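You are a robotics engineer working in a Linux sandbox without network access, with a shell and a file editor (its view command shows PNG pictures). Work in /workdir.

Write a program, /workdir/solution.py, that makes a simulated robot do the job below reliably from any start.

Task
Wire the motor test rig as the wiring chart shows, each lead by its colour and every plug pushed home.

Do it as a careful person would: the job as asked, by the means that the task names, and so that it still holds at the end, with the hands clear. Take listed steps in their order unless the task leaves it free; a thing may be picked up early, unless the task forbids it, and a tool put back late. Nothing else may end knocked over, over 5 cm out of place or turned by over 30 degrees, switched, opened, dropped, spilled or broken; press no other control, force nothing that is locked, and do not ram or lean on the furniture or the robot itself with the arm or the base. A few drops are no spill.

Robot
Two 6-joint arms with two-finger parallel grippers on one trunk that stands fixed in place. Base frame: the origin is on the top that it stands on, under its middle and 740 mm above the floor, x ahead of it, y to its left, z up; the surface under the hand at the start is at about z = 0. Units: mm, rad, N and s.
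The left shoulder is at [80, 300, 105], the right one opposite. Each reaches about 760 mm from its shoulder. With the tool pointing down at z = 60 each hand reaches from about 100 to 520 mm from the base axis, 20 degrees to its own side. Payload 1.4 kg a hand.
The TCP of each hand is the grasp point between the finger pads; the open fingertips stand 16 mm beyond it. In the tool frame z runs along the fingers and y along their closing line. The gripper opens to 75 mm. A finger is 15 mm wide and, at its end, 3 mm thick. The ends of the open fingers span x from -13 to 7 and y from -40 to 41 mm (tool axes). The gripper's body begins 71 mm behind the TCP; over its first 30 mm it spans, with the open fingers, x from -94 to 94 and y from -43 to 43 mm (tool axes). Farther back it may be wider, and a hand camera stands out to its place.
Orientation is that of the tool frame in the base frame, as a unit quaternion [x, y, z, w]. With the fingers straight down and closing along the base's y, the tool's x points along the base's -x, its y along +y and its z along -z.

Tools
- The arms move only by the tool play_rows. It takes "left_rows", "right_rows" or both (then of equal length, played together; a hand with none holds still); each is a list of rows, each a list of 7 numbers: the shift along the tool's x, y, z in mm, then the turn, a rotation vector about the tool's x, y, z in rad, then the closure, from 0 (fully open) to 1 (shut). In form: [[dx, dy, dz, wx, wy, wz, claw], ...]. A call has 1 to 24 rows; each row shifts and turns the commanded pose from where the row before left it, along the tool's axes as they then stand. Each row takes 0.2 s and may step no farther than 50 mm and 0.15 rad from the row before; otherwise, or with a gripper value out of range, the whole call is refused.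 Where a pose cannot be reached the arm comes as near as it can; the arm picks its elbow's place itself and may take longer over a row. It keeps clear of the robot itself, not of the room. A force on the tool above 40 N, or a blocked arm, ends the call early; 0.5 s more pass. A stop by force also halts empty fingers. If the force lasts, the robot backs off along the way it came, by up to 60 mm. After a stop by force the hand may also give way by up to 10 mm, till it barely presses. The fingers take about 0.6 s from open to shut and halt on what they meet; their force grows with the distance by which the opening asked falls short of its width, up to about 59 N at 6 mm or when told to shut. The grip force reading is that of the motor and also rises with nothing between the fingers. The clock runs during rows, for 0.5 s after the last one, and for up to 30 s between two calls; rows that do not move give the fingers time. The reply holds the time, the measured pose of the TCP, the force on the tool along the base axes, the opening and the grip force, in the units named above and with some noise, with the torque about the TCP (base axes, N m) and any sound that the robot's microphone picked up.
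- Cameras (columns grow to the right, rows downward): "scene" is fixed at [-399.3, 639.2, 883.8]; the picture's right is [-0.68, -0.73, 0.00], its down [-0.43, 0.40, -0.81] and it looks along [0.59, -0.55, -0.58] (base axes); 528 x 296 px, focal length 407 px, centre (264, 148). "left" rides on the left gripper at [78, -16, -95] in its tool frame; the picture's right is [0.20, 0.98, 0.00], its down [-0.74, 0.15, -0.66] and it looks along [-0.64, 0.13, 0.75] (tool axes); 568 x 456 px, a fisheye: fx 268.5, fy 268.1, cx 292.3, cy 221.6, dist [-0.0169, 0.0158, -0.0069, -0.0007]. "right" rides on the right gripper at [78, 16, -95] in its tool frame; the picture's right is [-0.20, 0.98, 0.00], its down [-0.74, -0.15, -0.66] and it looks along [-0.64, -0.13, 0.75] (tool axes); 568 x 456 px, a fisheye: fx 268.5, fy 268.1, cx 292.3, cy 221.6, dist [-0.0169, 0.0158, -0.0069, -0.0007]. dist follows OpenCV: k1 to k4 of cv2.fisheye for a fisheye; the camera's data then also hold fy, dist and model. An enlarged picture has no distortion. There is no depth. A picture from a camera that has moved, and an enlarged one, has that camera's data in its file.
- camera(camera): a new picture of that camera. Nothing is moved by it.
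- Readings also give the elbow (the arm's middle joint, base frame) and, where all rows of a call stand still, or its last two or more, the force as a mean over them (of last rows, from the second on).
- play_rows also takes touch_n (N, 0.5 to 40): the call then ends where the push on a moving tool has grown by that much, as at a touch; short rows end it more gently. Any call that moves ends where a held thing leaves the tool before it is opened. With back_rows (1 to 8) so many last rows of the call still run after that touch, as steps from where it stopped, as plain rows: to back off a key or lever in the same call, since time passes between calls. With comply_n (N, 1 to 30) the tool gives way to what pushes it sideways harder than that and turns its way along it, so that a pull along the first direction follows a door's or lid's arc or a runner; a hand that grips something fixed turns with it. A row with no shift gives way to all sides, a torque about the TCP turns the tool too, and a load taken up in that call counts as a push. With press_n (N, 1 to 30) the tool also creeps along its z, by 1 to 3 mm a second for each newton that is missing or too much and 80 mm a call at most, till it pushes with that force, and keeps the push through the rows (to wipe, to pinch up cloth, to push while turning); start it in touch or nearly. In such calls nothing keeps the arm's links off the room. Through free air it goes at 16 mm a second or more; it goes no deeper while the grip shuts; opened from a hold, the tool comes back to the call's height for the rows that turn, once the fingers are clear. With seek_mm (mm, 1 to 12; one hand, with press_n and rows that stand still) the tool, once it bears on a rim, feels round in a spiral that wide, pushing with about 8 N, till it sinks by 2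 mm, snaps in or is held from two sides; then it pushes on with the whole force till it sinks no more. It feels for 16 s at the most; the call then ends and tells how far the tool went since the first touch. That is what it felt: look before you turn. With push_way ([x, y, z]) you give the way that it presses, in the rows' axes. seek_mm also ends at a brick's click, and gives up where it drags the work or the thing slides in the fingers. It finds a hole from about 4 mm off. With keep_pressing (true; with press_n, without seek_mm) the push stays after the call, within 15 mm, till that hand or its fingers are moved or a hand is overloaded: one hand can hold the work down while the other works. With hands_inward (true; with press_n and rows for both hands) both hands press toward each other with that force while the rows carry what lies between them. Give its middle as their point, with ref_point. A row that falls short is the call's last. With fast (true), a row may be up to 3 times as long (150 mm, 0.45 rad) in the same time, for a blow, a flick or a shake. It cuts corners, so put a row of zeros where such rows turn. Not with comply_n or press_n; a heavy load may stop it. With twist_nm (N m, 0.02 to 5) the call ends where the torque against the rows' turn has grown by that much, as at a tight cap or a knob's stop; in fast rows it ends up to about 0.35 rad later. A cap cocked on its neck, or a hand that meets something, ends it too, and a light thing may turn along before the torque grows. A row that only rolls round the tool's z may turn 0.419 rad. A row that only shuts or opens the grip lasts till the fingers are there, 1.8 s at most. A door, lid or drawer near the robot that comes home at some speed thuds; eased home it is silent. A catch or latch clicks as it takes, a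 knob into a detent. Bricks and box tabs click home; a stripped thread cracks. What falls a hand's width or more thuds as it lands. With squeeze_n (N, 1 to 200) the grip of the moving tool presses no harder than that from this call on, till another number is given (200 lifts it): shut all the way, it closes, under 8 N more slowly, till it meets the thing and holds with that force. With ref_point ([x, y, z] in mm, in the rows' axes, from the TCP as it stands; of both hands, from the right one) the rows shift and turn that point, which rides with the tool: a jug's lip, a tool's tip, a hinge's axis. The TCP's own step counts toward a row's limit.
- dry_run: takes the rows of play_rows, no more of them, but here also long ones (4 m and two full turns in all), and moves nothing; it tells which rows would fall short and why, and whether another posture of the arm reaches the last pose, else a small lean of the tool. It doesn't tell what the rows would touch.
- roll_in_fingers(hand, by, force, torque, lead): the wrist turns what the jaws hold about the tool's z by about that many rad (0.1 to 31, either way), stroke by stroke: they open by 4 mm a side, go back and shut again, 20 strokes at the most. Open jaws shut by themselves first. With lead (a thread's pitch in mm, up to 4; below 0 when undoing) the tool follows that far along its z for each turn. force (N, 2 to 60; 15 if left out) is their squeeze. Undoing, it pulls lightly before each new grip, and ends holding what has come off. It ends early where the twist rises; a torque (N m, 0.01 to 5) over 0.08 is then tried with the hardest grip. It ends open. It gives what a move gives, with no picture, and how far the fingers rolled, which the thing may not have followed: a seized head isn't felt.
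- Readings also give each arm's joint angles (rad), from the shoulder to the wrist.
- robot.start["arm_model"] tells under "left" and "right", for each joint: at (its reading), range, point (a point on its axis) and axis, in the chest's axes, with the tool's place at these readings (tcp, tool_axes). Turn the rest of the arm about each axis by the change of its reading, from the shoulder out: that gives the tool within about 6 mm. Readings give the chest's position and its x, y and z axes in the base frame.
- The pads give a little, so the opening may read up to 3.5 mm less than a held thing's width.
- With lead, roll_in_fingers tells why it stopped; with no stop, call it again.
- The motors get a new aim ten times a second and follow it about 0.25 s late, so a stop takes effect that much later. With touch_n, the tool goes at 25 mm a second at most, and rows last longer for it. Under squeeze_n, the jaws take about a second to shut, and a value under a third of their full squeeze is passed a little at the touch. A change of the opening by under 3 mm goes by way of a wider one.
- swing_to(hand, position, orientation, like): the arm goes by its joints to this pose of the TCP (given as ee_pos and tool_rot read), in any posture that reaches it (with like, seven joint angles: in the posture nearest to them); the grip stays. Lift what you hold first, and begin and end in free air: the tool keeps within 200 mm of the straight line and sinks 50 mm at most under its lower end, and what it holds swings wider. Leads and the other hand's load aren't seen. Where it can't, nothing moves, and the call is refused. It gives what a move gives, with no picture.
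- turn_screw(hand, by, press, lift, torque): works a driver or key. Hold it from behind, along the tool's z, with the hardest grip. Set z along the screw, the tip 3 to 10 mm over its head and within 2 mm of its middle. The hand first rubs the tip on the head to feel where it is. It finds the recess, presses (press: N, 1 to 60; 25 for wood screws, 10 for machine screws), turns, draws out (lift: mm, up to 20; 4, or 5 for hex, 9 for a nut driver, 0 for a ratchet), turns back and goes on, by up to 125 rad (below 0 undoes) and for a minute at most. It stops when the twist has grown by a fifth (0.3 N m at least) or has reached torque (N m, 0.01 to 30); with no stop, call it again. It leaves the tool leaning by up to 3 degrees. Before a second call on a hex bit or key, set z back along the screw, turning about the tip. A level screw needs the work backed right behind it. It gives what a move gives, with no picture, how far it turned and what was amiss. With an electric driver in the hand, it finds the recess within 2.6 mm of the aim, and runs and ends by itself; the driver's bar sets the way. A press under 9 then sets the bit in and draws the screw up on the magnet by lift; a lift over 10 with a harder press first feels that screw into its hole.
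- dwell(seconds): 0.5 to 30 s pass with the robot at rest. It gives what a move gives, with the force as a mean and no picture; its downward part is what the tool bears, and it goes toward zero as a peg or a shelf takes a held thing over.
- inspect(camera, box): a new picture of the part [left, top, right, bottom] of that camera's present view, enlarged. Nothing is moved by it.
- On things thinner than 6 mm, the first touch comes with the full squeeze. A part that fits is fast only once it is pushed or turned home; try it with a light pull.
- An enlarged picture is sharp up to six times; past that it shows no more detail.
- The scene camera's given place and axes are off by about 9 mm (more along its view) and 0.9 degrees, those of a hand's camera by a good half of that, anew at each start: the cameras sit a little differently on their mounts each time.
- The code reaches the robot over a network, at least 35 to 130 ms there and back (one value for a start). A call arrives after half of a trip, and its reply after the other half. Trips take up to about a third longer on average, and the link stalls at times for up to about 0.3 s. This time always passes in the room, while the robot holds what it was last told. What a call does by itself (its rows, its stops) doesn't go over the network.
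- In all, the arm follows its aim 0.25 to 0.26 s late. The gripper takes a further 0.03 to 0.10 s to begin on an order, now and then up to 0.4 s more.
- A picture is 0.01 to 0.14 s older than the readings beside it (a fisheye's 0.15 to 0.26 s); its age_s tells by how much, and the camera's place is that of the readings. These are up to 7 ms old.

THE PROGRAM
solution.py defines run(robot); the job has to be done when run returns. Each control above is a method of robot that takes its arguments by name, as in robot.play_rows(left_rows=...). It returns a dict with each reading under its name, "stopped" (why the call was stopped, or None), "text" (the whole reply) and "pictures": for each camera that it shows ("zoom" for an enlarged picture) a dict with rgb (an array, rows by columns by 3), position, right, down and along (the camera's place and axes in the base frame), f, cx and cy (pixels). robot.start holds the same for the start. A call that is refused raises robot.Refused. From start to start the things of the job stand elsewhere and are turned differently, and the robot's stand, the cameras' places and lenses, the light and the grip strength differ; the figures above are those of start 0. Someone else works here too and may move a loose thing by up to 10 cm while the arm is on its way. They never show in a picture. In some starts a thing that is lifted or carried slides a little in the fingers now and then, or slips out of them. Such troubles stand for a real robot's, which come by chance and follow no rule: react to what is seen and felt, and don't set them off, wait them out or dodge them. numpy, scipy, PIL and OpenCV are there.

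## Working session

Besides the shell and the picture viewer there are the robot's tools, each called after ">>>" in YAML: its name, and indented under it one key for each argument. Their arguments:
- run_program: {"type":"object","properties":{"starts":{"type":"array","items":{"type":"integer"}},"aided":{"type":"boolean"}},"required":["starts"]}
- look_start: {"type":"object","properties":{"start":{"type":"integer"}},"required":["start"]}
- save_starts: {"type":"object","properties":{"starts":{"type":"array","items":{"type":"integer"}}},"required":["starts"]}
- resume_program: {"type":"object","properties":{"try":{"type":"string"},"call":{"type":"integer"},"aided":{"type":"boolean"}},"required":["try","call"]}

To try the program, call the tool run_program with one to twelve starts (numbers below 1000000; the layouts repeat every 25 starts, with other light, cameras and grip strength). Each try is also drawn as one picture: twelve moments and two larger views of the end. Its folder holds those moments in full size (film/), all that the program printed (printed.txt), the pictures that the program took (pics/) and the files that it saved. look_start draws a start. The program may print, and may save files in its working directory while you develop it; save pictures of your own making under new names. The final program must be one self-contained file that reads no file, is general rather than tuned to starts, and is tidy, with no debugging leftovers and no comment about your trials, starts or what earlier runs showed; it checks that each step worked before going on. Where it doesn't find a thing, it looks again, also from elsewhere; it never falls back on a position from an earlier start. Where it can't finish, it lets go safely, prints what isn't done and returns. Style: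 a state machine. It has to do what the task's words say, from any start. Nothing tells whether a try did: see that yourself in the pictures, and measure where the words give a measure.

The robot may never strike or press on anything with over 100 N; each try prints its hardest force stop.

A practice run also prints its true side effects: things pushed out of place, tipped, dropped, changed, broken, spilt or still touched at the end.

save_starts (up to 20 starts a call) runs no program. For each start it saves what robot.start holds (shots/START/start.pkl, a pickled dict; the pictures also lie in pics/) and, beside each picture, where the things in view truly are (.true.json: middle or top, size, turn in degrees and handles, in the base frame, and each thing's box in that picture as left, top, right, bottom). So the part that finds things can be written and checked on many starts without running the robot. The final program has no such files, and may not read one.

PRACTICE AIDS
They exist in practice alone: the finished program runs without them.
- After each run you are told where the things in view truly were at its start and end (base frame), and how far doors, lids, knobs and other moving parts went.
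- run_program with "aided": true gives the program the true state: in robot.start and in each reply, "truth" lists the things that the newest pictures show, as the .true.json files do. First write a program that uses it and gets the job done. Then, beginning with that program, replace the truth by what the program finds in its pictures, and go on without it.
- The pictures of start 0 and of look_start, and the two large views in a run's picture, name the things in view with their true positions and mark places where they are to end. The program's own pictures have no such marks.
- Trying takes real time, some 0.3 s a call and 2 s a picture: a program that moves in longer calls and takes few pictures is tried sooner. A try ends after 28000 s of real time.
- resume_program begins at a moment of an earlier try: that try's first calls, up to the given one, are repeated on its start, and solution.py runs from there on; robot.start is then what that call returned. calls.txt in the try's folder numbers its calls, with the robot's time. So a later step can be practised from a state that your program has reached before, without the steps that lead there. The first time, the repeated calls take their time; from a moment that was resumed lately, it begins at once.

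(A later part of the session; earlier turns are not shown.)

```bash
cd /workdir; wc -l src/*.py; cat build.sh; cat src/f_plan.py
```

```text
  213 src/a_geom.py
  181 src/b_rig.py
  305 src/c_plug.py
  102 src/d_model.py
  210 src/e_arm.py
  275 src/f_plan.py
  548 src/g_job.py
 1834 total
#!/bin/bash
# build.sh [final]
cd /workdir
if [ "$1" = final ]; then cat src/[a-g]_*.py | grep -v '# dev$' > solution.py
else cat src/[a-g]_*.py dev/rec.py $1 > solution.py; fi
python3 -m py_compile solution.py


# ---------------------------------------------------------------- planning

WIRING = {  # the chart: each lead's left and right jack
    "red": ("supply +", "controller +"), "black": ("supply -", "controller -"),
    "orange": ("tester OUT", "controller IN"), "yellow": ("controller A", "motor 1"),
    "blue": ("controller B", "motor 3"), "green": ("controller C", "motor 2"),
}
LEAD_OF = {jack: colour for colour, jacks in WIRING.items() for jack in jacks}
OTHER_JACK = {jack: other for jacks in WIRING.values() for jack, other in (jacks, jacks[::-1])}
CABLE_LENGTH = dict.fromkeys(WIRING, 430.0) | {"orange": 310.0}
OPENING = 19.0
STUB = 60.0  # how far a seated plug and the stiff start of its cable stand out
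STUCK, DETOUR = 12.0, 4.0  # the costs of a plug that lies under a seated one, and of laying one aside
RIG_BLOCKS = [((0, -last, 0), (120, -first, top)) for first, last, top, _ in BOXES] + [
    ((0, -BOARD_ENDS[1], 0), (130, -BOARD_ENDS[0], 13)),  # board
    ((15, -480, 0), (120, -90, 102)),  # knob and cooling fins
    ((8, -645, 0), (110, -575, 135)),  # motor
    ((110, -700, 0), (200, 50, 400)),  # chart
    ((-200, TRAY_EDGE + 4, 0), (0, 300, 30))]  # tray
HAND_POINTS = np.vstack([filled(part) for part in hand_parts(OPENING) + hand_parts(0)[:4] + [CAMERA_HOUSING]])
STANCES = [(abs(pitch - 33) / 10 + abs(wrap(np.radians(2 * yaw))) * 3 + 4 * (abs(yaw) > 90), pitch, yaw)
           for pitch in (33, 39, 22, 6) for yaw in (0, -15, 15, -30, 30, 180)]

Grasp = collections.namedtuple("Grasp", "cost tool on_body to_plug_in")


class Plug:
    """A loose plug: its pose, the scene that showed it, and its cable as far as that could be followed."""

    def __init__(self, colour, pose, scene):
        self.colour, self.shape, self.pose, self.scene = colour, shape_of(colour), pose, scene
        self.line = scene.trace(colour, pose, CABLE_LENGTH[colour] / 2)

    @property
    def middle(self):
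        return self.pose(-20 * X)


def seated_pose(jack, roll=0.0):
    return Pose(jack_point(jack), turn(np.radians(roll) * X))


def staged_pose(jack, roll):
    """Where a plug is held to be looked at against the bare table."""
    return Pose(jack_point(jack) + (-122, 0, 18), turn(np.radians(25) * Y) @ turn(np.radians(roll) * X))


def grip_at(handle, pitch, yaw):
    """The tool's pose with the fingertips just under this place of a lead."""
    hand = hand_pose([0, 0, 0], np.degrees(handle.heading) + yaw, pitch)
    return hand.shifted((*handle.p[:2], max(0.8, handle.p[2] - 4.7)) - hand.R @ (FINGERTIP * (1, 0, 1)))


def between_fingers(held):
    """Where a plug (tool frame) comes to lie as the fingers shut on it."""
    along, across = unit(held.R[:, 0] * (1, 0, 1)), np.sign(held.R[1, 1]) * Y
    return Pose(held.p * (1, 0, 1), np.transpose([along, across, np.cross(along, across)]))


def slips(held):
    """The ways that a plug may have slid and turned in the fingers, as nudges, and how unlikely each is."""
    grip = held.inv()(FINGERTIP * (1, 0, 1) - 4 * Z)
    along, up, angle = np.mgrid[-3:7:3, -4:7.1:0.25, -0.56:0.57:0.0175].reshape(3, -1)
    turns = np.outer(angle, Y)
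    shifts = grip - Rotation.from_rotvec(turns).apply(grip) + np.outer(along, X) + np.outer(up, Z)
    return np.c_[shifts, turns], 0.2 * np.tanh(np.linalg.norm([along / 2, up, angle / 0.06], axis=0) / 9)


def clearance(tool, seated):
    """The least distance from the hand to the rig and to the plugs in these jacks."""
    blocks = RIG_BLOCKS + [(jack_point(jack) - (STUB, 5, 6), jack_point(jack) + (0, 5, 6)) for jack in seated]
    low, high = np.array(blocks).transpose(1, 0, 2)
    points = tool(HAND_POINTS)[:, None]
    return np.linalg.norm(np.maximum(0, np.maximum(low - points, points - high)), axis=2).min()


def surroundings(plug, scene, seated):
    """Points of all the leads but this plug and the start of its cable."""
    own = np.vstack([plug.pose(np.outer(np.arange(-36, 15, 3), X)), plug.line[:12]])
    own = cKDTree(own * (1, 1, 0.6))
    clouds = [cloud[own.query(cloud * (1, 1, 0.6))[0] > 12] if colour in (plug.colour, "black") else cloud
              for colour, cloud in scene.clouds.items()]
    stubs = [jack_point(jack) - np.outer(np.arange(STUB), X) for jack in seated]
    return np.vstack(clouds + stubs)


def hindrance(tool, half, scene, others):
    """How much other leads are in the way of the fingers as they shut on something of this half width."""
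    tip, across = tool(FINGERTIP * (1, 0, 1)), tool.R[:, 1]
    a, b, up = np.meshgrid(np.arange(-4, 9, 2.0), np.arange(half + 2.5, OPENING / 2 + 3, 1.0), (1.5, 6))
    offsets = a[..., None] * np.cross(across, Z) + up[..., None] * Z
    low = sum(scene.taken(tip + offsets + side * b[..., None] * across).max(-1).mean() for side in (-1, 1))
    x, y, z = tool.inv()(others).T
    within = (x < 10) & (x > np.interp(-z, (-16, -7, 9, 75), (-3, -11, -24, -67))) & (np.abs(y) < OPENING / 2 + 2) & (z > -45)
    on_top = within & (z < 16) & (others[:, 2] > tip[2] + 8) & (others[:, 2] < tip[2] + 18) & (np.abs(y) < half)
    between = (within & (others[:, 2] >= tip[2] + 18)).sum()
    pinched = min(10, 0.3 * within.sum()) if half < 3 else 0  # fingers that shut on a cable hold all others too
    return 40 * low + min(6, 0.5 * on_top.sum()) + min(2.5, 0.05 * between) + pinched


def way_past(tool, others, seated):
    """The sidestep with which the shut fingertips come down past the cables that hang over a grip."""
    tip = tool(FINGERTIP * (1, 0, 1) - 3 * X)
    over = others[others[:, 2] > tip[2] + 15]
    steps = [a * np.cross(tool.R[:, 1], Z) + b * tool.R[:, 1] for a in (0, -9, 9) for b in (0, -7, 7, -13, 13)]
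    steps = [step for step in steps if not step.any() or clearance(tool.shifted(step + 14 * Z), seated) > 0]
    return min(steps, key=lambda step: 0.02 * np.linalg.norm(step) + np.exp(-((over - tip - step)[:, :2] ** 2).sum(1) / 30).sum())


def way_out(plug, tool, others):
    """How far to draw a gripped plug back, along the table, before nothing lies over its front."""
    x, y, z = plug.pose.inv()(others).T
    over = x[(np.abs(y) < 8) & (z > 6) & (x > (plug.pose.inv() * tool)(FINGERTIP)[0]) & (x < plug.shape.pin + 2)]
    return plug.shape.pin + 6 - np.sort(over)[2] if len(over) > 5 else 0


def way_in(arm, held, jack, seated, room=3.0):
    """How far to roll a plug held like this so that the arm can push it home, or None if it cannot."""
    for roll in (0,) if LEAD_OF[jack] == "orange" else (0, 12, 22, 32):
        home = seated_pose(jack, -arm.side * roll) * held.inv()
        if clearance(home, set(seated) - {jack}) > room and arm.reaches(home, home.shifted(-30 * X), margin=0.07):
            return -arm.side * roll
    return None


def way_to_grasp(arm, plug, jack, seated, scene):
    """This arm's best grasp on a plug or, failing that, on its cable.  jack is where it is to go at once, if anywhere."""
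    shape, others, best = plug.shape, surroundings(plug, scene, seated), None
    handles = [(0.25 * (back - 6), plug.pose * Pose((back - shape.body) * X), shape.half) for back in (6, 9, 13, 17, 21)]
    handles += [(7 + 0.2 * k, pointing(plug.line[k] - 4 * Z, plug.line[k - 1] - plug.line[k + 1]), 2.2)
                for k in range(1, min(14, len(plug.line) - 1), 2)]

    @functools.cache
    def in_reach(pitch, yaw, on_body):
        tool = grip_at(handles[0 if on_body else -1][1], pitch, yaw)
        return arm.reaches(tool, tool.shifted(50 * Z))

    for cost, handle, half, pitch, yaw in sorted(((a + b, handle, half, pitch, yaw) for a, handle, half in handles
                                                  for b, pitch, yaw in STANCES), key=lambda option: option[0]):
        if best and cost >= best.cost:
            break
        tool, on_body = grip_at(handle, pitch, yaw), half == shape.half
        cost += hindrance(tool, half, scene, others)
        if best and cost >= best.cost or not in_reach(pitch, yaw, on_body) \
                or min(clearance(tool.shifted(up * Z), seated) for up in (0, 15, 30, 45)) < 2:
            continue
        roll = way_in(arm, between_fingers(tool.inv() * plug.pose), jack, seated, 6) if jack and on_body and abs(yaw) < 90 else None
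        cost += 5 * bool(jack) if roll is None else abs(roll) / 20
        if not best or cost < best.cost:
            best = Grasp(cost, tool, on_body, roll is not None)
    return best


def crossing_signs(starts, ways, line):
    """For straight ways and each piece of a line, seen from above: the sign of their crossing with the way on top, or 0."""
    def cross(p, q):
        return p[..., 0] * q[..., 1] - p[..., 1] * q[..., 0]

    offsets, ways, pieces = line[:-1] - starts[..., None, :], ways[..., None, :], np.diff(line, axis=0)
    area = cross(ways, pieces) + 1e-9
    s, t = cross(offsets, pieces) / area, cross(offsets, ways) / area
    return np.sign(area) * ((s >= 0) & (s < 1) & (t >= 0) & (t < 1))


def weave(views, lines):
    """The sum of the signs of two leads' crossings and their number, under (upper lead, lower lead) as the pictures show."""
    (first, a), (second, b) = lines.items()
    signs, found = crossing_signs(a[:-1], np.diff(a, axis=0), b), {pair: np.zeros(2) for pair in itertools.permutations(lines)}

    def covered(line, k, colour):
        points = np.linspace(line[max(0, k - 1)], line[min(len(line) - 1, k + 2)], 25)
        return sum(view.masks[colour][view.index(points)].sum() for view in views)

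    for i, j in np.argwhere(signs):
        if covered(a, i, second) > covered(b, j, first):
            found[second, first] += -signs[i, j], 1
        else:
            found[first, second] += signs[i, j], 1
    return found


def exposure(jacks, grips, doubt=0):
    """From 0 to 1, how far plugs to be gripped at these points are out of the fingers' reach with these jacks taken."""
    aside = np.abs(grips[..., 1:2] + [JACKS[jack][0] for jack in jacks]).min(-1, initial=np.inf)
    return np.interp(aside, (20 - doubt / 2, 32 + doubt), (1, 0)) * np.interp(grips[..., 0] + doubt, (-160, -100, -70), (0, 0.2, 1))


def dragged(first, goal, second, length):
    """Roughly where the second plug of a lead comes to lie when the first is taken to goal."""
    way, side = goal - first, np.sign(second - first)[..., 1]
    toward = way[..., 1] * side
    share = np.interp(toward, (-60, 60), (0, 1)) * np.interp(np.abs(second - first)[..., 1], (80, 200), (1, 0.2))
    ahead = share * np.maximum(0, way[..., 0] - 20) - np.interp(toward, (-230, -80), (25, 0))
    drawn = np.maximum(0, np.abs(second - goal)[..., 1] - 0.62 * length)
    return second + ahead[..., None] * X + (side * (20 * share - drawn))[..., None] * Y


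class Plan:
    """Weighs the orders in which the leads could be wired, one whole lead after the other.

    grips tells for each open jack where its plug would be gripped.  Those of one lead may be arrays, to weigh many
    layouts at once.  crossed tells how the leads cross, as weave does.
    """

    def __init__(self, grips, seated, crossed):
        self.grips, self.seated, self.crossed = grips, seated, crossed
        self.leads = frozenset(LEAD_OF[jack] for jack in grips)
        self.rest, self.snag = functools.cache(self.rest), functools.cache(self.snag)

    def end(self, jack):
        """Where the plug for a jack is.  One that was not seen is taken to lie by its fellow."""
        return jack_point(jack) if jack in self.seated else self.grips.get(jack, self.grips.get(OTHER_JACK[jack]))

    def snag(self, first, second):
        """What speaks against wiring one lead while another is still loose.

        The first one's plugs pass over everything, so it comes to lie on the second wherever that leaves its loop
        and was not on top already.  The two end up linked if each then has to lie on top of the other.
        """
        left, right = (jack_point(jack)[1] for jack in WIRING[first])
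        ends, jacks = [self.end(jack) for jack in WIRING[second]], [jack_point(jack) for jack in WIRING[second]]

        def before(point):
            return 1.0 * ((right < point[..., 1]) & (point[..., 1] < left))

        now, later = (before(a) * (a[..., 0] > -185) - before(b) * (b[..., 0] > -185) for a, b in (ends, jacks))
        over, count = self.crossed.get((second, first), (0, 0))
        under = now - over
        twists = (np.abs(under) + np.abs(later - under)) * (under != 0) * (under != later)
        apart = max(right - jacks[0][1], jacks[1][1] - left) > 0  # then the cables are too short to stay linked
        draped = sum(before(end) * np.interp(end[..., 0], (-220, -175, -130), (0, 2, 0)) for end in ends)
        return (8 * twists if apart else np.maximum(0, 4 * twists - 7)) + draped + 0.5 * count

    def carry(self, jack, goal):
        """What speaks against taking a jack's plug to goal, and where that leaves the lead's other plug."""
        first, second, length = self.grips[jack], self.end(OTHER_JACK[jack]), CABLE_LENGTH[LEAD_OF[jack]]
        cost = np.linalg.norm(goal - first, axis=-1) / 300
        if OTHER_JACK[jack] not in self.grips:
            return cost + (OTHER_JACK[jack] not in self.seated) * 5, None
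        apart = (goal - second)[..., 1] * np.sign(first - second)[..., 1]
        cost = cost + np.maximum(0, np.linalg.norm(goal - second, axis=-1) - 0.72 * length) / 15 + np.clip((70 - apart) / 14, 0, 8)
        return cost, dragged(first, goal, second, length)

    def taken(self, leads):
        return self.seated | {jack for jack in self.grips if LEAD_OF[jack] not in leads}

    def after(self, jack, leads):
        """The cost of wiring these leads, from the moment that this jack's plug is in the hand."""
        cost, second = self.carry(jack, jack_point(jack) - 20 * X)
        if second is not None:
            cost = cost + 0.7 * STUCK * exposure(self.taken(leads) | {jack}, second, 10)
        later = leads - {LEAD_OF[jack]}
        return cost + sum(self.snag(LEAD_OF[jack], colour) for colour in later) + self.rest(later)

    def rest(self, leads):
        """The least cost of wiring these leads, once the others are done."""
        costs = [STUCK * exposure(self.taken(leads), grip) + self.after(jack, leads)
                 for jack, grip in self.grips.items() if LEAD_OF[jack] in leads]
        return functools.reduce(np.minimum, costs) if costs else 0

    def laid_at(self, jack, goals, lines):
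        """The cost of laying a jack's plug at each of these points and wiring everything from there."""
        colour, grip, (cost, second) = LEAD_OF[jack], self.grips[jack], self.carry(jack, goals)
        grips = self.grips | {jack: goals} | ({} if second is None else {OTHER_JACK[jack]: second})
        crossed, outward = dict(self.crossed), 1 if jack == WIRING[colour][1] else -1
        for other in self.leads & set(lines) - {colour}:
            signs = outward * crossing_signs(grip, goals - grip, lines[other])
            over, count = crossed.get((colour, other), (0, 0))
            crossed[colour, other] = over + signs.sum(1), count
            cost = cost + np.abs(signs).sum(1)
        if OTHER_JACK[jack] in self.seated:
            cost = cost + np.maximum(0, np.linalg.norm(goals - jack_point(OTHER_JACK[jack]), axis=1) - 0.68 * CABLE_LENGTH[colour]) / 5
        return cost + Plan(grips, self.seated, crossed).rest(self.leads)
```

```bash
cd /workdir; cat src/g_job.py
```

```text
# ---------------------------------------------------------------- the job

FIRST_LOOKS = [((295, 135, 170), 0, 30), ((270, 200, 200), 0, 35), ((290, 40, 170), 0, 30), ((320, 220, 150), -10, 25)]
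FURTHER_LOOKS = [((320, 220, 140), -15, 22), ((340, 150, 105), -20, 25)]  # all in the base frame, for the left hand
PARKED = ((230, 410, 190), 25, 15)
OVERVIEW = [((-105, 0, 140), 10), ((-225, 95, 150), 14), ((-225, -95, 150), 14)]  # from the middle of a stretch
STRETCHES = (-320, -120, -530)
HALF_STRETCH = 190
PECKS = [(0, 0), (0, 0), (0, 1.3), (0, -1.3), (1.3, 0), (-1.3, 0)]
HOME_GAP = 1.2
TRIES_PER_LEAD = 14
MOST_STEPS = 600
MOST_STEPS = 260  # dev


def base_pose(arm, place):
    (x, y, z), yaw, pitch = place
    return hand_pose((x, arm.side * y, z), arm.side * yaw, pitch)


class Job:
    """The state machine.  Each state is a method that returns the next one."""

    def __init__(self, robot):
        self.arms = [Arm(robot, hand) for hand in HANDS]
        self.lost = list(self.arms)  # those that have yet to find the rig
        self.arm = None  # the one at work; the other is parked
        self.loose = {colour: [] for colour in WIRING}
        self.seated, self.checked = set(), set()  # jacks with their plugs in, and those since seen to be home
        self.scenes = []  # those taken since a lead was last touched
        self.lines, self.crossed = {}, {}  # how the cables run, and how they cross
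        self.tries = collections.Counter()
        self.stretches = list(STRETCHES)  # where to look next
        self.plug = self.jack = self.way = self.others = self.held = self.roll = self.taken_at = self.gap = None
        self.pecks = 0

    def run(self):
        state = self.survey
        for _ in range(MOST_STEPS):
            note(self, "STATE", state.__name__, self.plug and self.plug.colour, self.jack)  # dev
            try:
                state = state()
            except Exception as trouble:
                note(self, "EXC", __import__("traceback").format_exc())  # dev
                print(f"Trouble while in state {state.__name__}: {trouble!r}")
                self.tries["trouble"] += 1
                state = self.survey if self.lost else self.put_back if self.held else self.look_again
            if state is None or self.tries["trouble"] > 5:
                break
        try:
            self.withdraw()
        finally:
            self.report()

    # ------------------------------------------------------------ helpers

    @property
    def holding(self):
        return self.arm.closure == 1 and (7 < self.arm.width < 15 if self.way.on_body else self.arm.width > 0.4)

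    @property
    def all_loose(self):
        return [plug for plugs in self.loose.values() for plug in plugs]

    def open_jacks(self, colour):
        return [jack for jack in WIRING[colour] if jack not in self.seated]

    def look(self, point=None, size=70):
        plugs = [seated_pose(jack)(part) for jack in self.seated for part in shape_of(LEAD_OF[jack]).parts[:2]]
        if self.held:
            plugs += [(self.arm.tool * self.held)(part) for part in self.plug.shape.parts]
        return self.arm.look(point, size, plugs)

    def rise(self):
        """Takes the empty hand straight up out of the cables."""
        tool = self.arm.tool
        if tool.p[2] < 95:
            self.arm.move(tool.shifted((min(0, -40 - tool.p[0]), 0, 100 - tool.p[2])), step=SLOW, rest=0)

    def employ(self, arm):
        """Parks the hand at work if another one is to take over."""
        if self.arm not in (None, arm):
            self.rise()
            x, y, _ = self.arm.read.p
            self.arm.steer(hand_pose((min(x, 300), y, 160), 0, 25), rest=0)
            if not self.arm.fly(base_pose(self.arm, PARKED)):
                raise RuntimeError(f"the {self.arm.hand} hand cannot get clear")
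        if arm not in (None, self.arm):
            arm.fly(base_pose(arm, FURTHER_LOOKS[0]))
        self.arm = arm

    def strain(self, arm, *ys):
        """What speaks against this arm working at these places along the rig."""
        beyond = max(-arm.side * (y + arm.model.state[1]) for y in ys)
        return max(0, beyond) / 50 + max(0, beyond - 120) / 10 + (arm is not self.arm)

    def employ_at(self, y):
        """Has the better placed hand stand ready, above the cables."""
        self.employ(min(self.arms, key=lambda arm: self.strain(arm, y)))
        self.rise()

    def bring(self, *poses):
        """Takes the held plug slowly through these poses.  Tells whether it got there."""
        return self.arm.move(*(pose * self.held.inv() for pose in poses), step=SLOW) and self.holding

    def plugs_by_jack(self):
        """The loose plugs that are known, each under the jack that it is meant for."""
        found = {}
        for colour, plugs in self.loose.items():
            jacks, plugs = self.open_jacks(colour), sorted(plugs, key=lambda plug: -plug.middle[1])
            if len(plugs) == 1:
                jacks.sort(key=lambda jack: abs(jack_point(jack)[1] - plugs[0].middle[1]))
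            found.update(zip(jacks, plugs))
        return found

    def jack_for(self, plug):
        return next(jack for jack, other in self.plugs_by_jack().items() if other is plug)

    def plan(self):
        return Plan({jack: plug.middle for jack, plug in self.plugs_by_jack().items()}, self.seated, self.crossed)

    def note_plugs(self, scene):
        """Takes over the loose plugs that a new scene shows, and keeps those known elsewhere."""
        for colour, known in self.loose.items():
            wanted = len(self.open_jacks(colour))
            hits = scene.plugs(colour, wanted) if wanted else []
            note(self, "seen", colour, [(round(float(s), 2), p.p.round(), round(np.degrees(p.heading)), round(np.degrees(p.slope))) for s, p in hits]) if hits else 0  # dev
            seen = [Plug(colour, pose, scene) for score, pose in hits if score > 0.45 and scene.spans(pose.p[1])]
            kept = [plug for plug in known if plug.scene in self.scenes or abs(plug.middle[1] - scene.middle) > HALF_STRETCH]
            self.loose[colour] = []
            for plug in sorted(seen[:wanted] + kept, key=lambda plug: (plug.scene not in self.scenes, abs(plug.middle[1] - plug.scene.middle))):
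                if len(self.loose[colour]) < wanted and all(np.linalg.norm(plug.middle - other.middle) > 11 + 9 * (
                        plug.scene is not other.scene) for other in self.loose[colour]):
                    self.loose[colour].append(plug)

    def note_cables(self):
        """Follows the cables of the leads that are not done, and sees how they cross."""
        plugs, fresh = self.plugs_by_jack(), {}
        for colour, jacks in WIRING.items():
            if self.loose[colour] and all(jack in plugs or jack in self.seated for jack in jacks):
                halves = [plugs.get(jack) or self.seated_plug(jack) for jack in jacks]
                left, right = (np.vstack([half.pose.p, half.line]) for half in halves)
                self.lines[colour] = np.vstack([left, right[::-1]])
                if all(half.scene in self.scenes and half.scene.spans(half.middle[1]) for half in halves):
                    fresh[colour] = self.lines[colour]
        for pair in itertools.combinations(fresh, 2):
            self.crossed |= weave([view for scene in self.scenes for view in scene.views], {colour: fresh[colour] for colour in pair})
        note(self, "crossed", {a[:3] + "/" + b[:3]: v.astype(int).tolist() for (a, b), v in self.crossed.items() if v[1]})  # dev

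    def seated_plug(self, jack):
        return Plug(LEAD_OF[jack], seated_pose(jack), min(self.scenes, key=lambda scene: abs(scene.middle - jack_point(jack)[1])))

    def forget_scenes(self):
        while self.scenes:
            self.scenes.pop().fade()

    def free_spots(self, plug):
        """Costs and poses of places to lay a plug down, the best first."""
        jack, others = self.jack_for(plug), surroundings(plug, plug.scene, self.seated)
        others = others[cKDTree(plug.line[:30]).query(others)[0] > 8]
        taken = cKDTree(np.vstack([others] + [other.middle for other in self.all_loose if other is not plug])[:, :2])
        grips = np.mgrid[-175:-70:25.0, -730:45:10.0, 5:6].reshape(3, -1).T
        grips = grips[plug.scene.spans(grips[:, 1])]
        gaps = taken.query((grips[:, None] + np.outer((28, 14, 0, -12), X))[..., :2])[0].min(1)
        costs = self.plan().laid_at(jack, grips, self.lines) + 8 * np.exp(-(gaps / 14) ** 2)
        costs += np.abs(grips[:, 1] - jack_point(jack)[1]) / 150 + np.abs(grips[:, 0] + 100) / 60
        return [(costs[k], lying(grips[k, 0] + 20, grips[k, 1], 0, plug.shape)) for k in np.argsort(costs)[:60]]

    def press(self, home, shape, forces):
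        """Pushes the held plug harder by steps, till it has clicked or will not go in, and eases off.  Tells whether it clicked."""
        arm, jack = self.arm, jack_point(self.jack)
        arm.heard.discard("snap")
        at_first, before = home.p[0] - arm.tool.p[0], 0
        for force in forces:
            short, clicked = home.p[0] - arm.tool.p[0], "snap" in arm.heard
            note(self, "push", force, "short", round(short, 1), home.minus(arm.tool) * (1, 1, 1, 57, 57, 57), arm.reading("contact_force"), clicked)  # dev
            if not clicked and (before >= 7 and short > shape.pin - 1 or before >= 13 and at_first - short - FLEX * before < 1.5):
                break
            shift, before = min(0, 2 - short) * X, force
            if not arm.bear(home.shifted(shift), force * X, jack + shift + shape.pin * X) or clicked or "snap" in arm.heard and force >= 16:
                break
        note(self, "pushed", home.minus(arm.tool) * (1, 1, 1, 57, 57, 57), arm.reading("contact_force"), "snap" in arm.heard)  # dev
        arm.bear(home.shifted(min(0, arm.tool.p[0] - home.p[0] - FLEX * before) * X), 1.0 * X, jack)
        return "snap" in arm.heard

    def take_seated(self):
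        """Grips the plug that stands in the jack.  Gives the tool's pose that has it home, or None."""
        arm, shape = self.arm, shape_of(LEAD_OF[self.jack])
        held = grip_at(Pose(jack_point(self.jack) + (6 - shape.body) * X), 33, 0).inv() * seated_pose(self.jack)
        self.roll = way_in(arm, held, self.jack, self.seated) or 0
        home = seated_pose(self.jack, self.roll) * held.inv()
        tool = home.shifted(-max(0, self.gap) * X)
        arm.open_to(OPENING)
        arm.move(tool * Pose(-35 * Z))
        self.look(jack_point(self.jack), 110)
        if arm.correct(tool * Pose(-12 * Z), step=6) and arm.correct(tool, step=5) and arm.correct(tool) and arm.grip(0) and 7 < arm.width < 15:
            note(self, "took", tool.minus(arm.tool) * (1, 1, 1, 57, 57, 57), arm.width)  # dev
            return home
        return None

    def leave_seated(self):
        self.arm.let_loose(OPENING)
        self.arm.move(self.arm.tool * Pose(-30 * Z), step=SLOW, rest=0)

    def gap_at(self, jack):
        """Looks at a jack from above.  Tells how far its plug stands out, or None if there is none."""
        colour = LEAD_OF[jack]
        for offset in ((-30, 0, 80), (-45, 25, 85), (-45, -25, 85)):
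            self.arm.hover(hand_pose(jack_point(jack) + offset, 0, 6))
            view = self.look(jack_point(jack) - 15 * X, 75)[-1]
            x, y, z = np.mgrid[-13:2.5:0.15, -1:1.1:0.5, 0:1].reshape(3, -1)
            nudge, score = sharpest(view, view.camera, colour, seated_pose(jack), np.c_[x, y, z, z, z, z], 0.008 * np.abs(x))
            note(self, "seated", jack, nudge[:2], round(score, 2), view.fitting)  # dev
            if score > 0.5:
                return -nudge[0]
        return None

    def visit(self, jack):
        """Has the nearer hand see how far the plug stands out of a jack."""
        self.employ_at(jack_point(jack)[1])
        self.arm.open_to(OPENING)
        return self.gap_at(jack)

    # ------------------------------------------------------------ states

    def survey(self):
        """A hand finds the rig and learns its own errors."""
        arm = self.lost[-1]
        self.tries[arm.hand] += 1
        if self.tries[arm.hand] > 6:
            print(f"The {arm.hand} hand cannot find the rig.")
            return None
        self.employ(arm)
        arm.model = HandModel(arm.model.chain, arm.model.nominal_seat)
        arm.open_to(FULL_OPENING)
        arm.fly(base_pose(arm, FIRST_LOOKS[(self.tries[arm.hand] - 1) % len(FIRST_LOOKS)]))
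        views = arm.look(afresh=True)
        if views[0].fitting < 80:
            return self.survey
        for place in FURTHER_LOOKS + [((245, y - 15 * self.tries[arm.hand], 85), 0, 12) for y in (200, 170)]:
            arm.fly(base_pose(arm, place))
            views += self.look()
        arm.fly(arm.read.shifted(60 * Z))
        if arm.table is not None and arm.find_fingertips(views[-2:]):
            self.lost.remove(arm)
        note(self, arm.hand, [v.fitting for v in views], arm.model.state[:3], arm.model.state[12:15])  # dev
        return self.survey if self.lost else self.overview

    def overview(self):
        """Looks at a stretch of the table from three places."""
        middle, shift = self.stretches[0], (self.tries["search"] % 3) * np.array([-18, 0, -12])
        self.employ_at(middle)
        self.arm.open_to(0)
        views = []
        for place, pitch in OVERVIEW:
            self.arm.hover(hand_pose(shift + place + middle * Y, 0, pitch))
            views += self.look()
        note(self, "over", middle, [view.fitting for view in views])  # dev
        self.scenes.append(Scene(views, (-345, middle - 300, 2), (3, middle + 300, 95)))
        self.note_plugs(self.scenes[-1])
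        self.note_cables()
        del self.stretches[0]
        return self.overview if self.stretches else self.choose

    def options(self):
        """The costs of what could be done next: a plug, and the jack that it goes to or None if it is laid aside."""
        plan, options = self.plan(), []
        for jack, plug in self.plugs_by_jack().items():
            if self.tries[plug.colour] < TRIES_PER_LEAD:
                cost = 1.5 * (plug.scene not in self.scenes) + abs(plug.middle[1] - self.arm.tool.p[1]) / 300
                options.append((cost + plan.after(jack, plan.leads) - 3 * (OTHER_JACK[jack] in self.seated), jack, plug))
                options.append((cost + self.free_spots(plug)[0][0] + DETOUR * (1 + self.tries[plug.colour, "laid"] / 2), None, plug))
        return sorted(options, key=lambda option: option[0])

    def choose(self):
        """Picks the next plug, where it is to go, and the hand."""
        best, options = (np.inf,), self.options()
        note(self, "options", [(j and j[:1] + j[-2:], p.colour[:3], p.pose.p[:2].round().tolist(), round(float(c), 1)) for c, j, p in options[:5]])  # dev
        for cost, jack, plug in options:
            missed = 3 * self.tries[self.jack_for(plug), "missed"]
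            for arm in sorted(self.arms, key=lambda arm: arm is not self.arm):
                total = cost + missed + self.strain(arm, plug.middle[1], jack_point(jack)[1] if jack else plug.middle[1])
                if total < best[0] and (way := way_to_grasp(arm, plug, jack, self.seated, plug.scene)):
                    total += min(way.cost, 12 + 0.3 * way.cost)
                    note(self, "  way", plug.colour, jack, arm.hand, round(way.cost, 1), way.on_body, way.to_plug_in, round(total, 1))  # dev
                    best = min(best, (total, arm, jack, plug, way), key=lambda choice: choice[0])
            for above in self.seated:
                if exposure([above], plug.middle) > 0.3 and self.tries[above, "out"] < 3:
                    total = cost + 15 - 2 * exposure([above], plug.middle) + 4 * self.tries[above, "out"]
                    best = min(best, (total, None, above, plug, None), key=lambda choice: choice[0])
        if best[0] == np.inf:
            return self.search if len(self.seated) < len(JACKS) else self.inspect
        _, arm, self.jack, self.plug, self.way = best
        if self.plug.scene not in self.scenes or abs(self.plug.middle[1] - self.plug.scene.middle) > HALF_STRETCH:
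            self.look_next_at(self.plug.middle[1])
            return self.overview
        if not self.way:
            return self.unplug
        self.employ(arm)
        self.tries.update([self.plug.colour, self.jack_for(self.plug), (self.jack_for(self.plug), "missed")])
        return self.approach

    def look_next_at(self, y):
        """Sets the stretch that takes in the most loose plugs around this place."""
        near = [y] + [plug.middle[1] for plug in self.all_loose if abs(plug.middle[1] - y) < 250]
        self.stretches = [np.clip(np.clip((min(near) + max(near)) / 2, y - 120, y + 120), -620, -60)]

    def search(self):
        """Looks into the open jacks and over the whole table again, each time from other places."""
        self.tries["search"] += 1
        if self.tries["search"] > 6:
            return None
        for jack in JACKS:
            if jack not in self.seated and self.tries[jack] and self.visit(jack) is not None:
                self.seated.add(jack)
        self.forget_scenes()
        self.stretches = [y + 45 * (self.tries["search"] % 3 - 1) for y in STRETCHES]
        return self.overview

    def approach(self):
        """Looks at the plug from close by and settles the grasp."""
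        arm, plug = self.arm, self.plug
        self.rise()
        arm.open_to(0)
        tool = self.way.tool
        yaw = np.clip(np.degrees(np.arctan2(-tool.R[0, 1], tool.R[1, 1])), -60, 60)
        arm.hover(hand_pose((*tool.p[:2], 95), yaw, 8))
        steep = self.look()[0]
        arm.hover(hand_pose((min(tool.p[0], -40), tool.p[1], max(82, tool.p[2] + 30)), yaw, 33))
        view = self.look(plug.pose(-22 * X), 100)[-1]
        pose, share = settle(plug.scene.views + [steep, view], plug.colour, plug.pose)
        there = likeness([steep, view], plug.colour, pose(-plug.shape.body / 2 * X)[None], pose.R.T[:1])[0]
        note(self, "hover", pose.p, round(np.degrees(pose.heading)), round(np.degrees(pose.slope)), round(share, 2), round(there, 2), steep.fitting, view.fitting, (plug.pose.inv() * pose).p)  # dev
        if there < 0.3:
            return self.look_again
        near = Scene(plug.scene.views + [steep, view], np.r_[plug.middle[:2] - 85, 2], np.r_[np.minimum(plug.middle[:2] + 85, (3, 200)), 95])
        close = Plug(plug.colour, pose, near)
        self.way = way_to_grasp(arm, close, self.jack, self.seated, near)
        if not self.way:
            return self.look_again
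        note(self, "way", round(self.way.cost, 1), self.way.on_body, self.way.to_plug_in, (pose.inv() * self.way.tool)(FINGERTIP * (1, 0, 1)))  # dev
        plug.pose, self.others = pose, surroundings(close, near, self.seated)
        return self.grasp

    def grasp(self):
        """Comes down with shut fingers, parts what hangs in the way, and takes the plug."""
        arm, plug, tool = self.arm, self.plug, self.way.tool
        over, step = tool.shifted((plug.shape.half + 8) * Z), way_past(tool, self.others, self.seated)
        note(self, "past", step, "out", way_out(plug, tool, self.others))  # dev
        if not arm.correct(tool.shifted(step + max(30, 70 - tool.p[2]) * Z), over.shifted(step), over):
            return self.let_go
        arm.open_to(OPENING)
        arm.correct(over, over)
        arm.correct(tool.shifted(2 * Z), step=5)
        view = self.look(plug.pose(-15 * X), 60)[-1]
        flat = plug.pose.p[2] == plug.shape.half or abs(plug.pose.slope) < 0.01
        seen, share, count = fit_plug([(view, view.camera)], plug.colour, plug.pose, [3, 3, 0.3 if flat else 1, 0.01, 0.02, 0.15])
        note(self, "low", (plug.pose.inv() * seen).p, round(share, 2), count, view.fitting, "err", (seen * plug.pose.inv() * tool).minus(arm.tool)[:3])  # dev
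        if share > 0.5 and count > 20 and self.way.on_body:
            tool, plug.pose = seen * plug.pose.inv() * tool, seen
        for _ in range(3):
            arm.correct(tool, step=5)
            if (np.abs(tool.minus(arm.tool)[:3]) < (1.5, 2, 1.5)).all():
                break
        arm.grip(0)
        note(self, "shut err", tool.minus(arm.tool)[:3], arm.width)  # dev
        if not self.holding:
            return self.let_go
        self.held = arm.tool.inv() * plug.pose
        self.held = between_fingers(self.held) if self.way.on_body else self.held
        self.taken_at, self.pecks, self.tries[self.jack_for(plug), "missed"] = arm.tool * self.held, 0, 0
        return self.lift

    def lift(self):
        """Draws the plug out from under what lies over it, and raises it above the cables."""
        here, arm = self.taken_at, self.arm
        back = here.shifted(2 * Z - way_out(self.plug, arm.tool, self.others) * turn(here.heading * Z) @ X)
        if clearance(back * self.held.inv(), self.seated) < 2:
            back = here
        high = back.shifted((min(0, -45 - back.p[0]), 0, max(15, 72 - back.p[2])))
        if not self.bring(back, high):
            return self.put_back
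        self.roll = way_in(arm, self.held, self.jack, self.seated) if self.way.to_plug_in else None
        return self.set_down if self.roll is None else self.carry

    def carry(self):
        staged = staged_pose(self.jack, self.roll)
        return self.check_grip if self.bring(staged.shifted(14 * Z), staged) else self.put_back

    def check_grip(self):
        """Sees how the plug sits in the fingers."""
        if self.arm.unsure:
            self.arm.stand_free()
        view = self.look((self.arm.tool * self.held)(-20 * X), 60)[-1]
        nudge, score = sharpest(view, self.arm.model.seat(), self.plug.colour, self.held, *slips(self.held))
        note(self, "in hand", nudge * (1, 1, 1, 57, 57, 57), round(score, 2), self.arm.width)  # dev
        if score > 0.62:
            self.held = self.held * Pose().nudged(nudge)
        elif self.pecks > 1:
            return self.set_down
        self.roll = way_in(self.arm, self.held, self.jack, self.seated)
        return self.set_down if self.roll is None else self.line_up

    def line_up(self):
        """Brings the pin before the hole, by sight."""
        arm, pin = self.arm, self.plug.shape.pin
        ready = seated_pose(self.jack, self.roll).shifted((-pin - 4, *PECKS[self.pecks]))
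        if not self.bring(ready.shifted((-14, 0, 14)), ready.shifted(-4 * X)):
            return self.put_back
        miss = np.inf
        for _ in range(5):
            if miss > 2:
                self.look(jack_point(self.jack), 110)
            miss = np.linalg.norm((ready(pin * X) - (arm.tool * self.held)(pin * X))[1:])
            note(self, "miss", ready(pin * X) - (arm.tool * self.held)(pin * X), (ready * self.held.inv()).minus(arm.tool)[3:] * 57)  # dev
            if miss < 0.8:
                break
            arm.correct(ready * self.held.inv(), most=50)
        return self.put_back if miss > 4 or not self.holding else self.push

    def push(self):
        """Feeds the pin in and pushes harder by steps till the plug clicks."""
        arm, pin = self.arm, self.plug.shape.pin
        home = seated_pose(self.jack, self.roll).shifted((0, *PECKS[self.pecks])) * self.held.inv()
        arm.correct(home.shifted((3 - pin) * X), step=4, most=50)
        if self.press(home, self.plug.shape, (2, 4, 7, 10, 13, 16, 19, 22)):
            return self.release
        self.pecks += 1
        if not self.bring(seated_pose(self.jack, self.roll).shifted(-(pin + 12) * X), staged_pose(self.jack, self.roll)):
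            return self.let_go
        return self.check_grip if self.pecks < len(PECKS) else self.set_down

    def release(self):
        """Lets go of the seated plug."""
        self.held = None
        self.loose[self.plug.colour].remove(self.plug)
        self.seated.add(self.jack)
        self.leave_seated()
        if self.gap_at(self.jack) is None:
            self.seated.remove(self.jack)
        return self.look_again

    def push_again(self):
        """Takes hold of a plug that stands out of its jack and pushes it home."""
        self.tries[self.jack, "again"] += 1
        if home := self.take_seated():
            self.press(home, shape_of(LEAD_OF[self.jack]), (7, 11, 16, 20))
        self.leave_seated()
        return self.inspect

    def unplug(self):
        """Draws out a plug that keeps the fingers from one that lies under it."""
        self.tries[self.jack, "out"] += 1
        self.plug, self.gap = self.seated_plug(self.jack), self.visit(self.jack)
        arm, home = self.arm, self.gap is not None and self.take_seated()
        for force in (5, 9, 13, 17, 21, 25) if home else ():
            arm.bear(home.shifted(-3 * X), -force * X, jack_point(self.jack))
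            note(self, "pull", force, home.minus(arm.tool) * (1, 1, 1, 57, 57, 57), arm.heard)  # dev
            if home.p[0] - arm.tool.p[0] > FLEX * force + 2.5:
                self.held, self.way = home.inv() * seated_pose(self.jack, self.roll), Grasp(0, home, True, False)
                self.taken_at = lying(-70, self.plug.middle[1], 0, self.plug.shape)
                self.seated.remove(self.jack)
                self.loose[self.plug.colour].append(self.plug)
                out = self.bring(seated_pose(self.jack, self.roll).shifted(-24 * X), seated_pose(self.jack).shifted((-55, 0, 20)))
                arm.heard.discard("pop")
                return self.set_down if out else self.put_back
        self.leave_seated()
        return self.look_again

    def set_down(self):
        """Lays the plug on a free spot, straight and near its jack, to be taken anew."""
        arm, here = self.arm, self.arm.tool * self.held
        self.tries[self.plug.colour, "laid"] += 1
        for cost, spot in self.free_spots(self.plug):
            for share in (0, 0.4, 0.7, 1):
                goal = Pose(spot.p, turn(share * here.heading * Z) @ (np.eye(3) if self.way.on_body else turn(-here.heading * Z) @ here.R))
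                tool = goal * self.held.inv()
                tool = tool.shifted((1.5 - tool(FINGERTIP)[2]) * Z) if not self.way.on_body or tool(FINGERTIP)[2] < 1.5 else tool
                if tool(CAMERA_HOUSING)[:, 2].min() > 5 and clearance(tool, self.seated) > 3 and arm.reaches(tool, tool.shifted(60 * Z)):
                    goal = tool * self.held
                    note(self, "spot", round(cost, 1), goal.p, share)  # dev
                    if not self.bring(goal.shifted(65 * Z), goal.shifted(14 * Z)):
                        return self.put_back
                    self.look()
                    arm.correct(tool, step=5)
                    self.plug.pose = goal
                    return self.let_go
        return self.put_back

    def put_back(self):
        """Takes the plug, if it is still held, back to where it lay."""
        if self.holding:
            here = self.arm.tool * self.held
            self.bring(Pose((*self.taken_at.p[:2], max(here.p[2], self.taken_at.p[2] + 2)), self.taken_at.R), self.taken_at.shifted(2 * Z))
        return self.let_go

    def let_go(self):
        self.held = None
        self.arm.let_loose(OPENING)
        return self.look_again

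    def look_again(self):
        """Whatever was touched may have moved the rest."""
        self.forget_scenes()
        self.checked = set()
        self.crossed = {pair: value for pair, value in self.crossed.items() if not self.plug or self.plug.colour not in pair}
        places = [plug.middle[1] for plug in self.all_loose]
        if len(self.seated) == len(JACKS) or "pop" in self.arm.heard:
            self.arm.heard.discard("pop")
            return self.inspect
        if not places:
            return self.search
        self.look_next_at(min(places, key=lambda y: abs(y - self.arm.tool.p[1])))
        return self.overview

    def inspect(self):
        """Looks at every plug that is in."""
        for jack in sorted(self.seated - self.checked, key=lambda jack: -self.arm.side * jack_point(jack)[1]):
            self.jack, self.gap = jack, self.visit(jack)
            if self.gap is None:
                self.seated.remove(jack)
            elif self.gap <= HOME_GAP:
                self.checked.add(jack)
            elif self.tries[jack, "again"] < 3:
                return self.push_again
        return self.search if len(self.seated) < len(JACKS) else None

    # ------------------------------------------------------------ the end

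    def withdraw(self):
        """Leaves the hands empty and clear."""
        if self.held:
            self.put_back()
            self.let_go()
        self.employ(None)

    def report(self):
        for jack, colour in LEAD_OF.items():
            if jack not in self.seated:
                print(f"Not done: the {colour} lead is not in {jack}.")
            elif jack not in self.checked:
                print(f"Not done: the {colour} plug in {jack} was not seen to be home.")


def run(robot):
    Job(robot).run()
```

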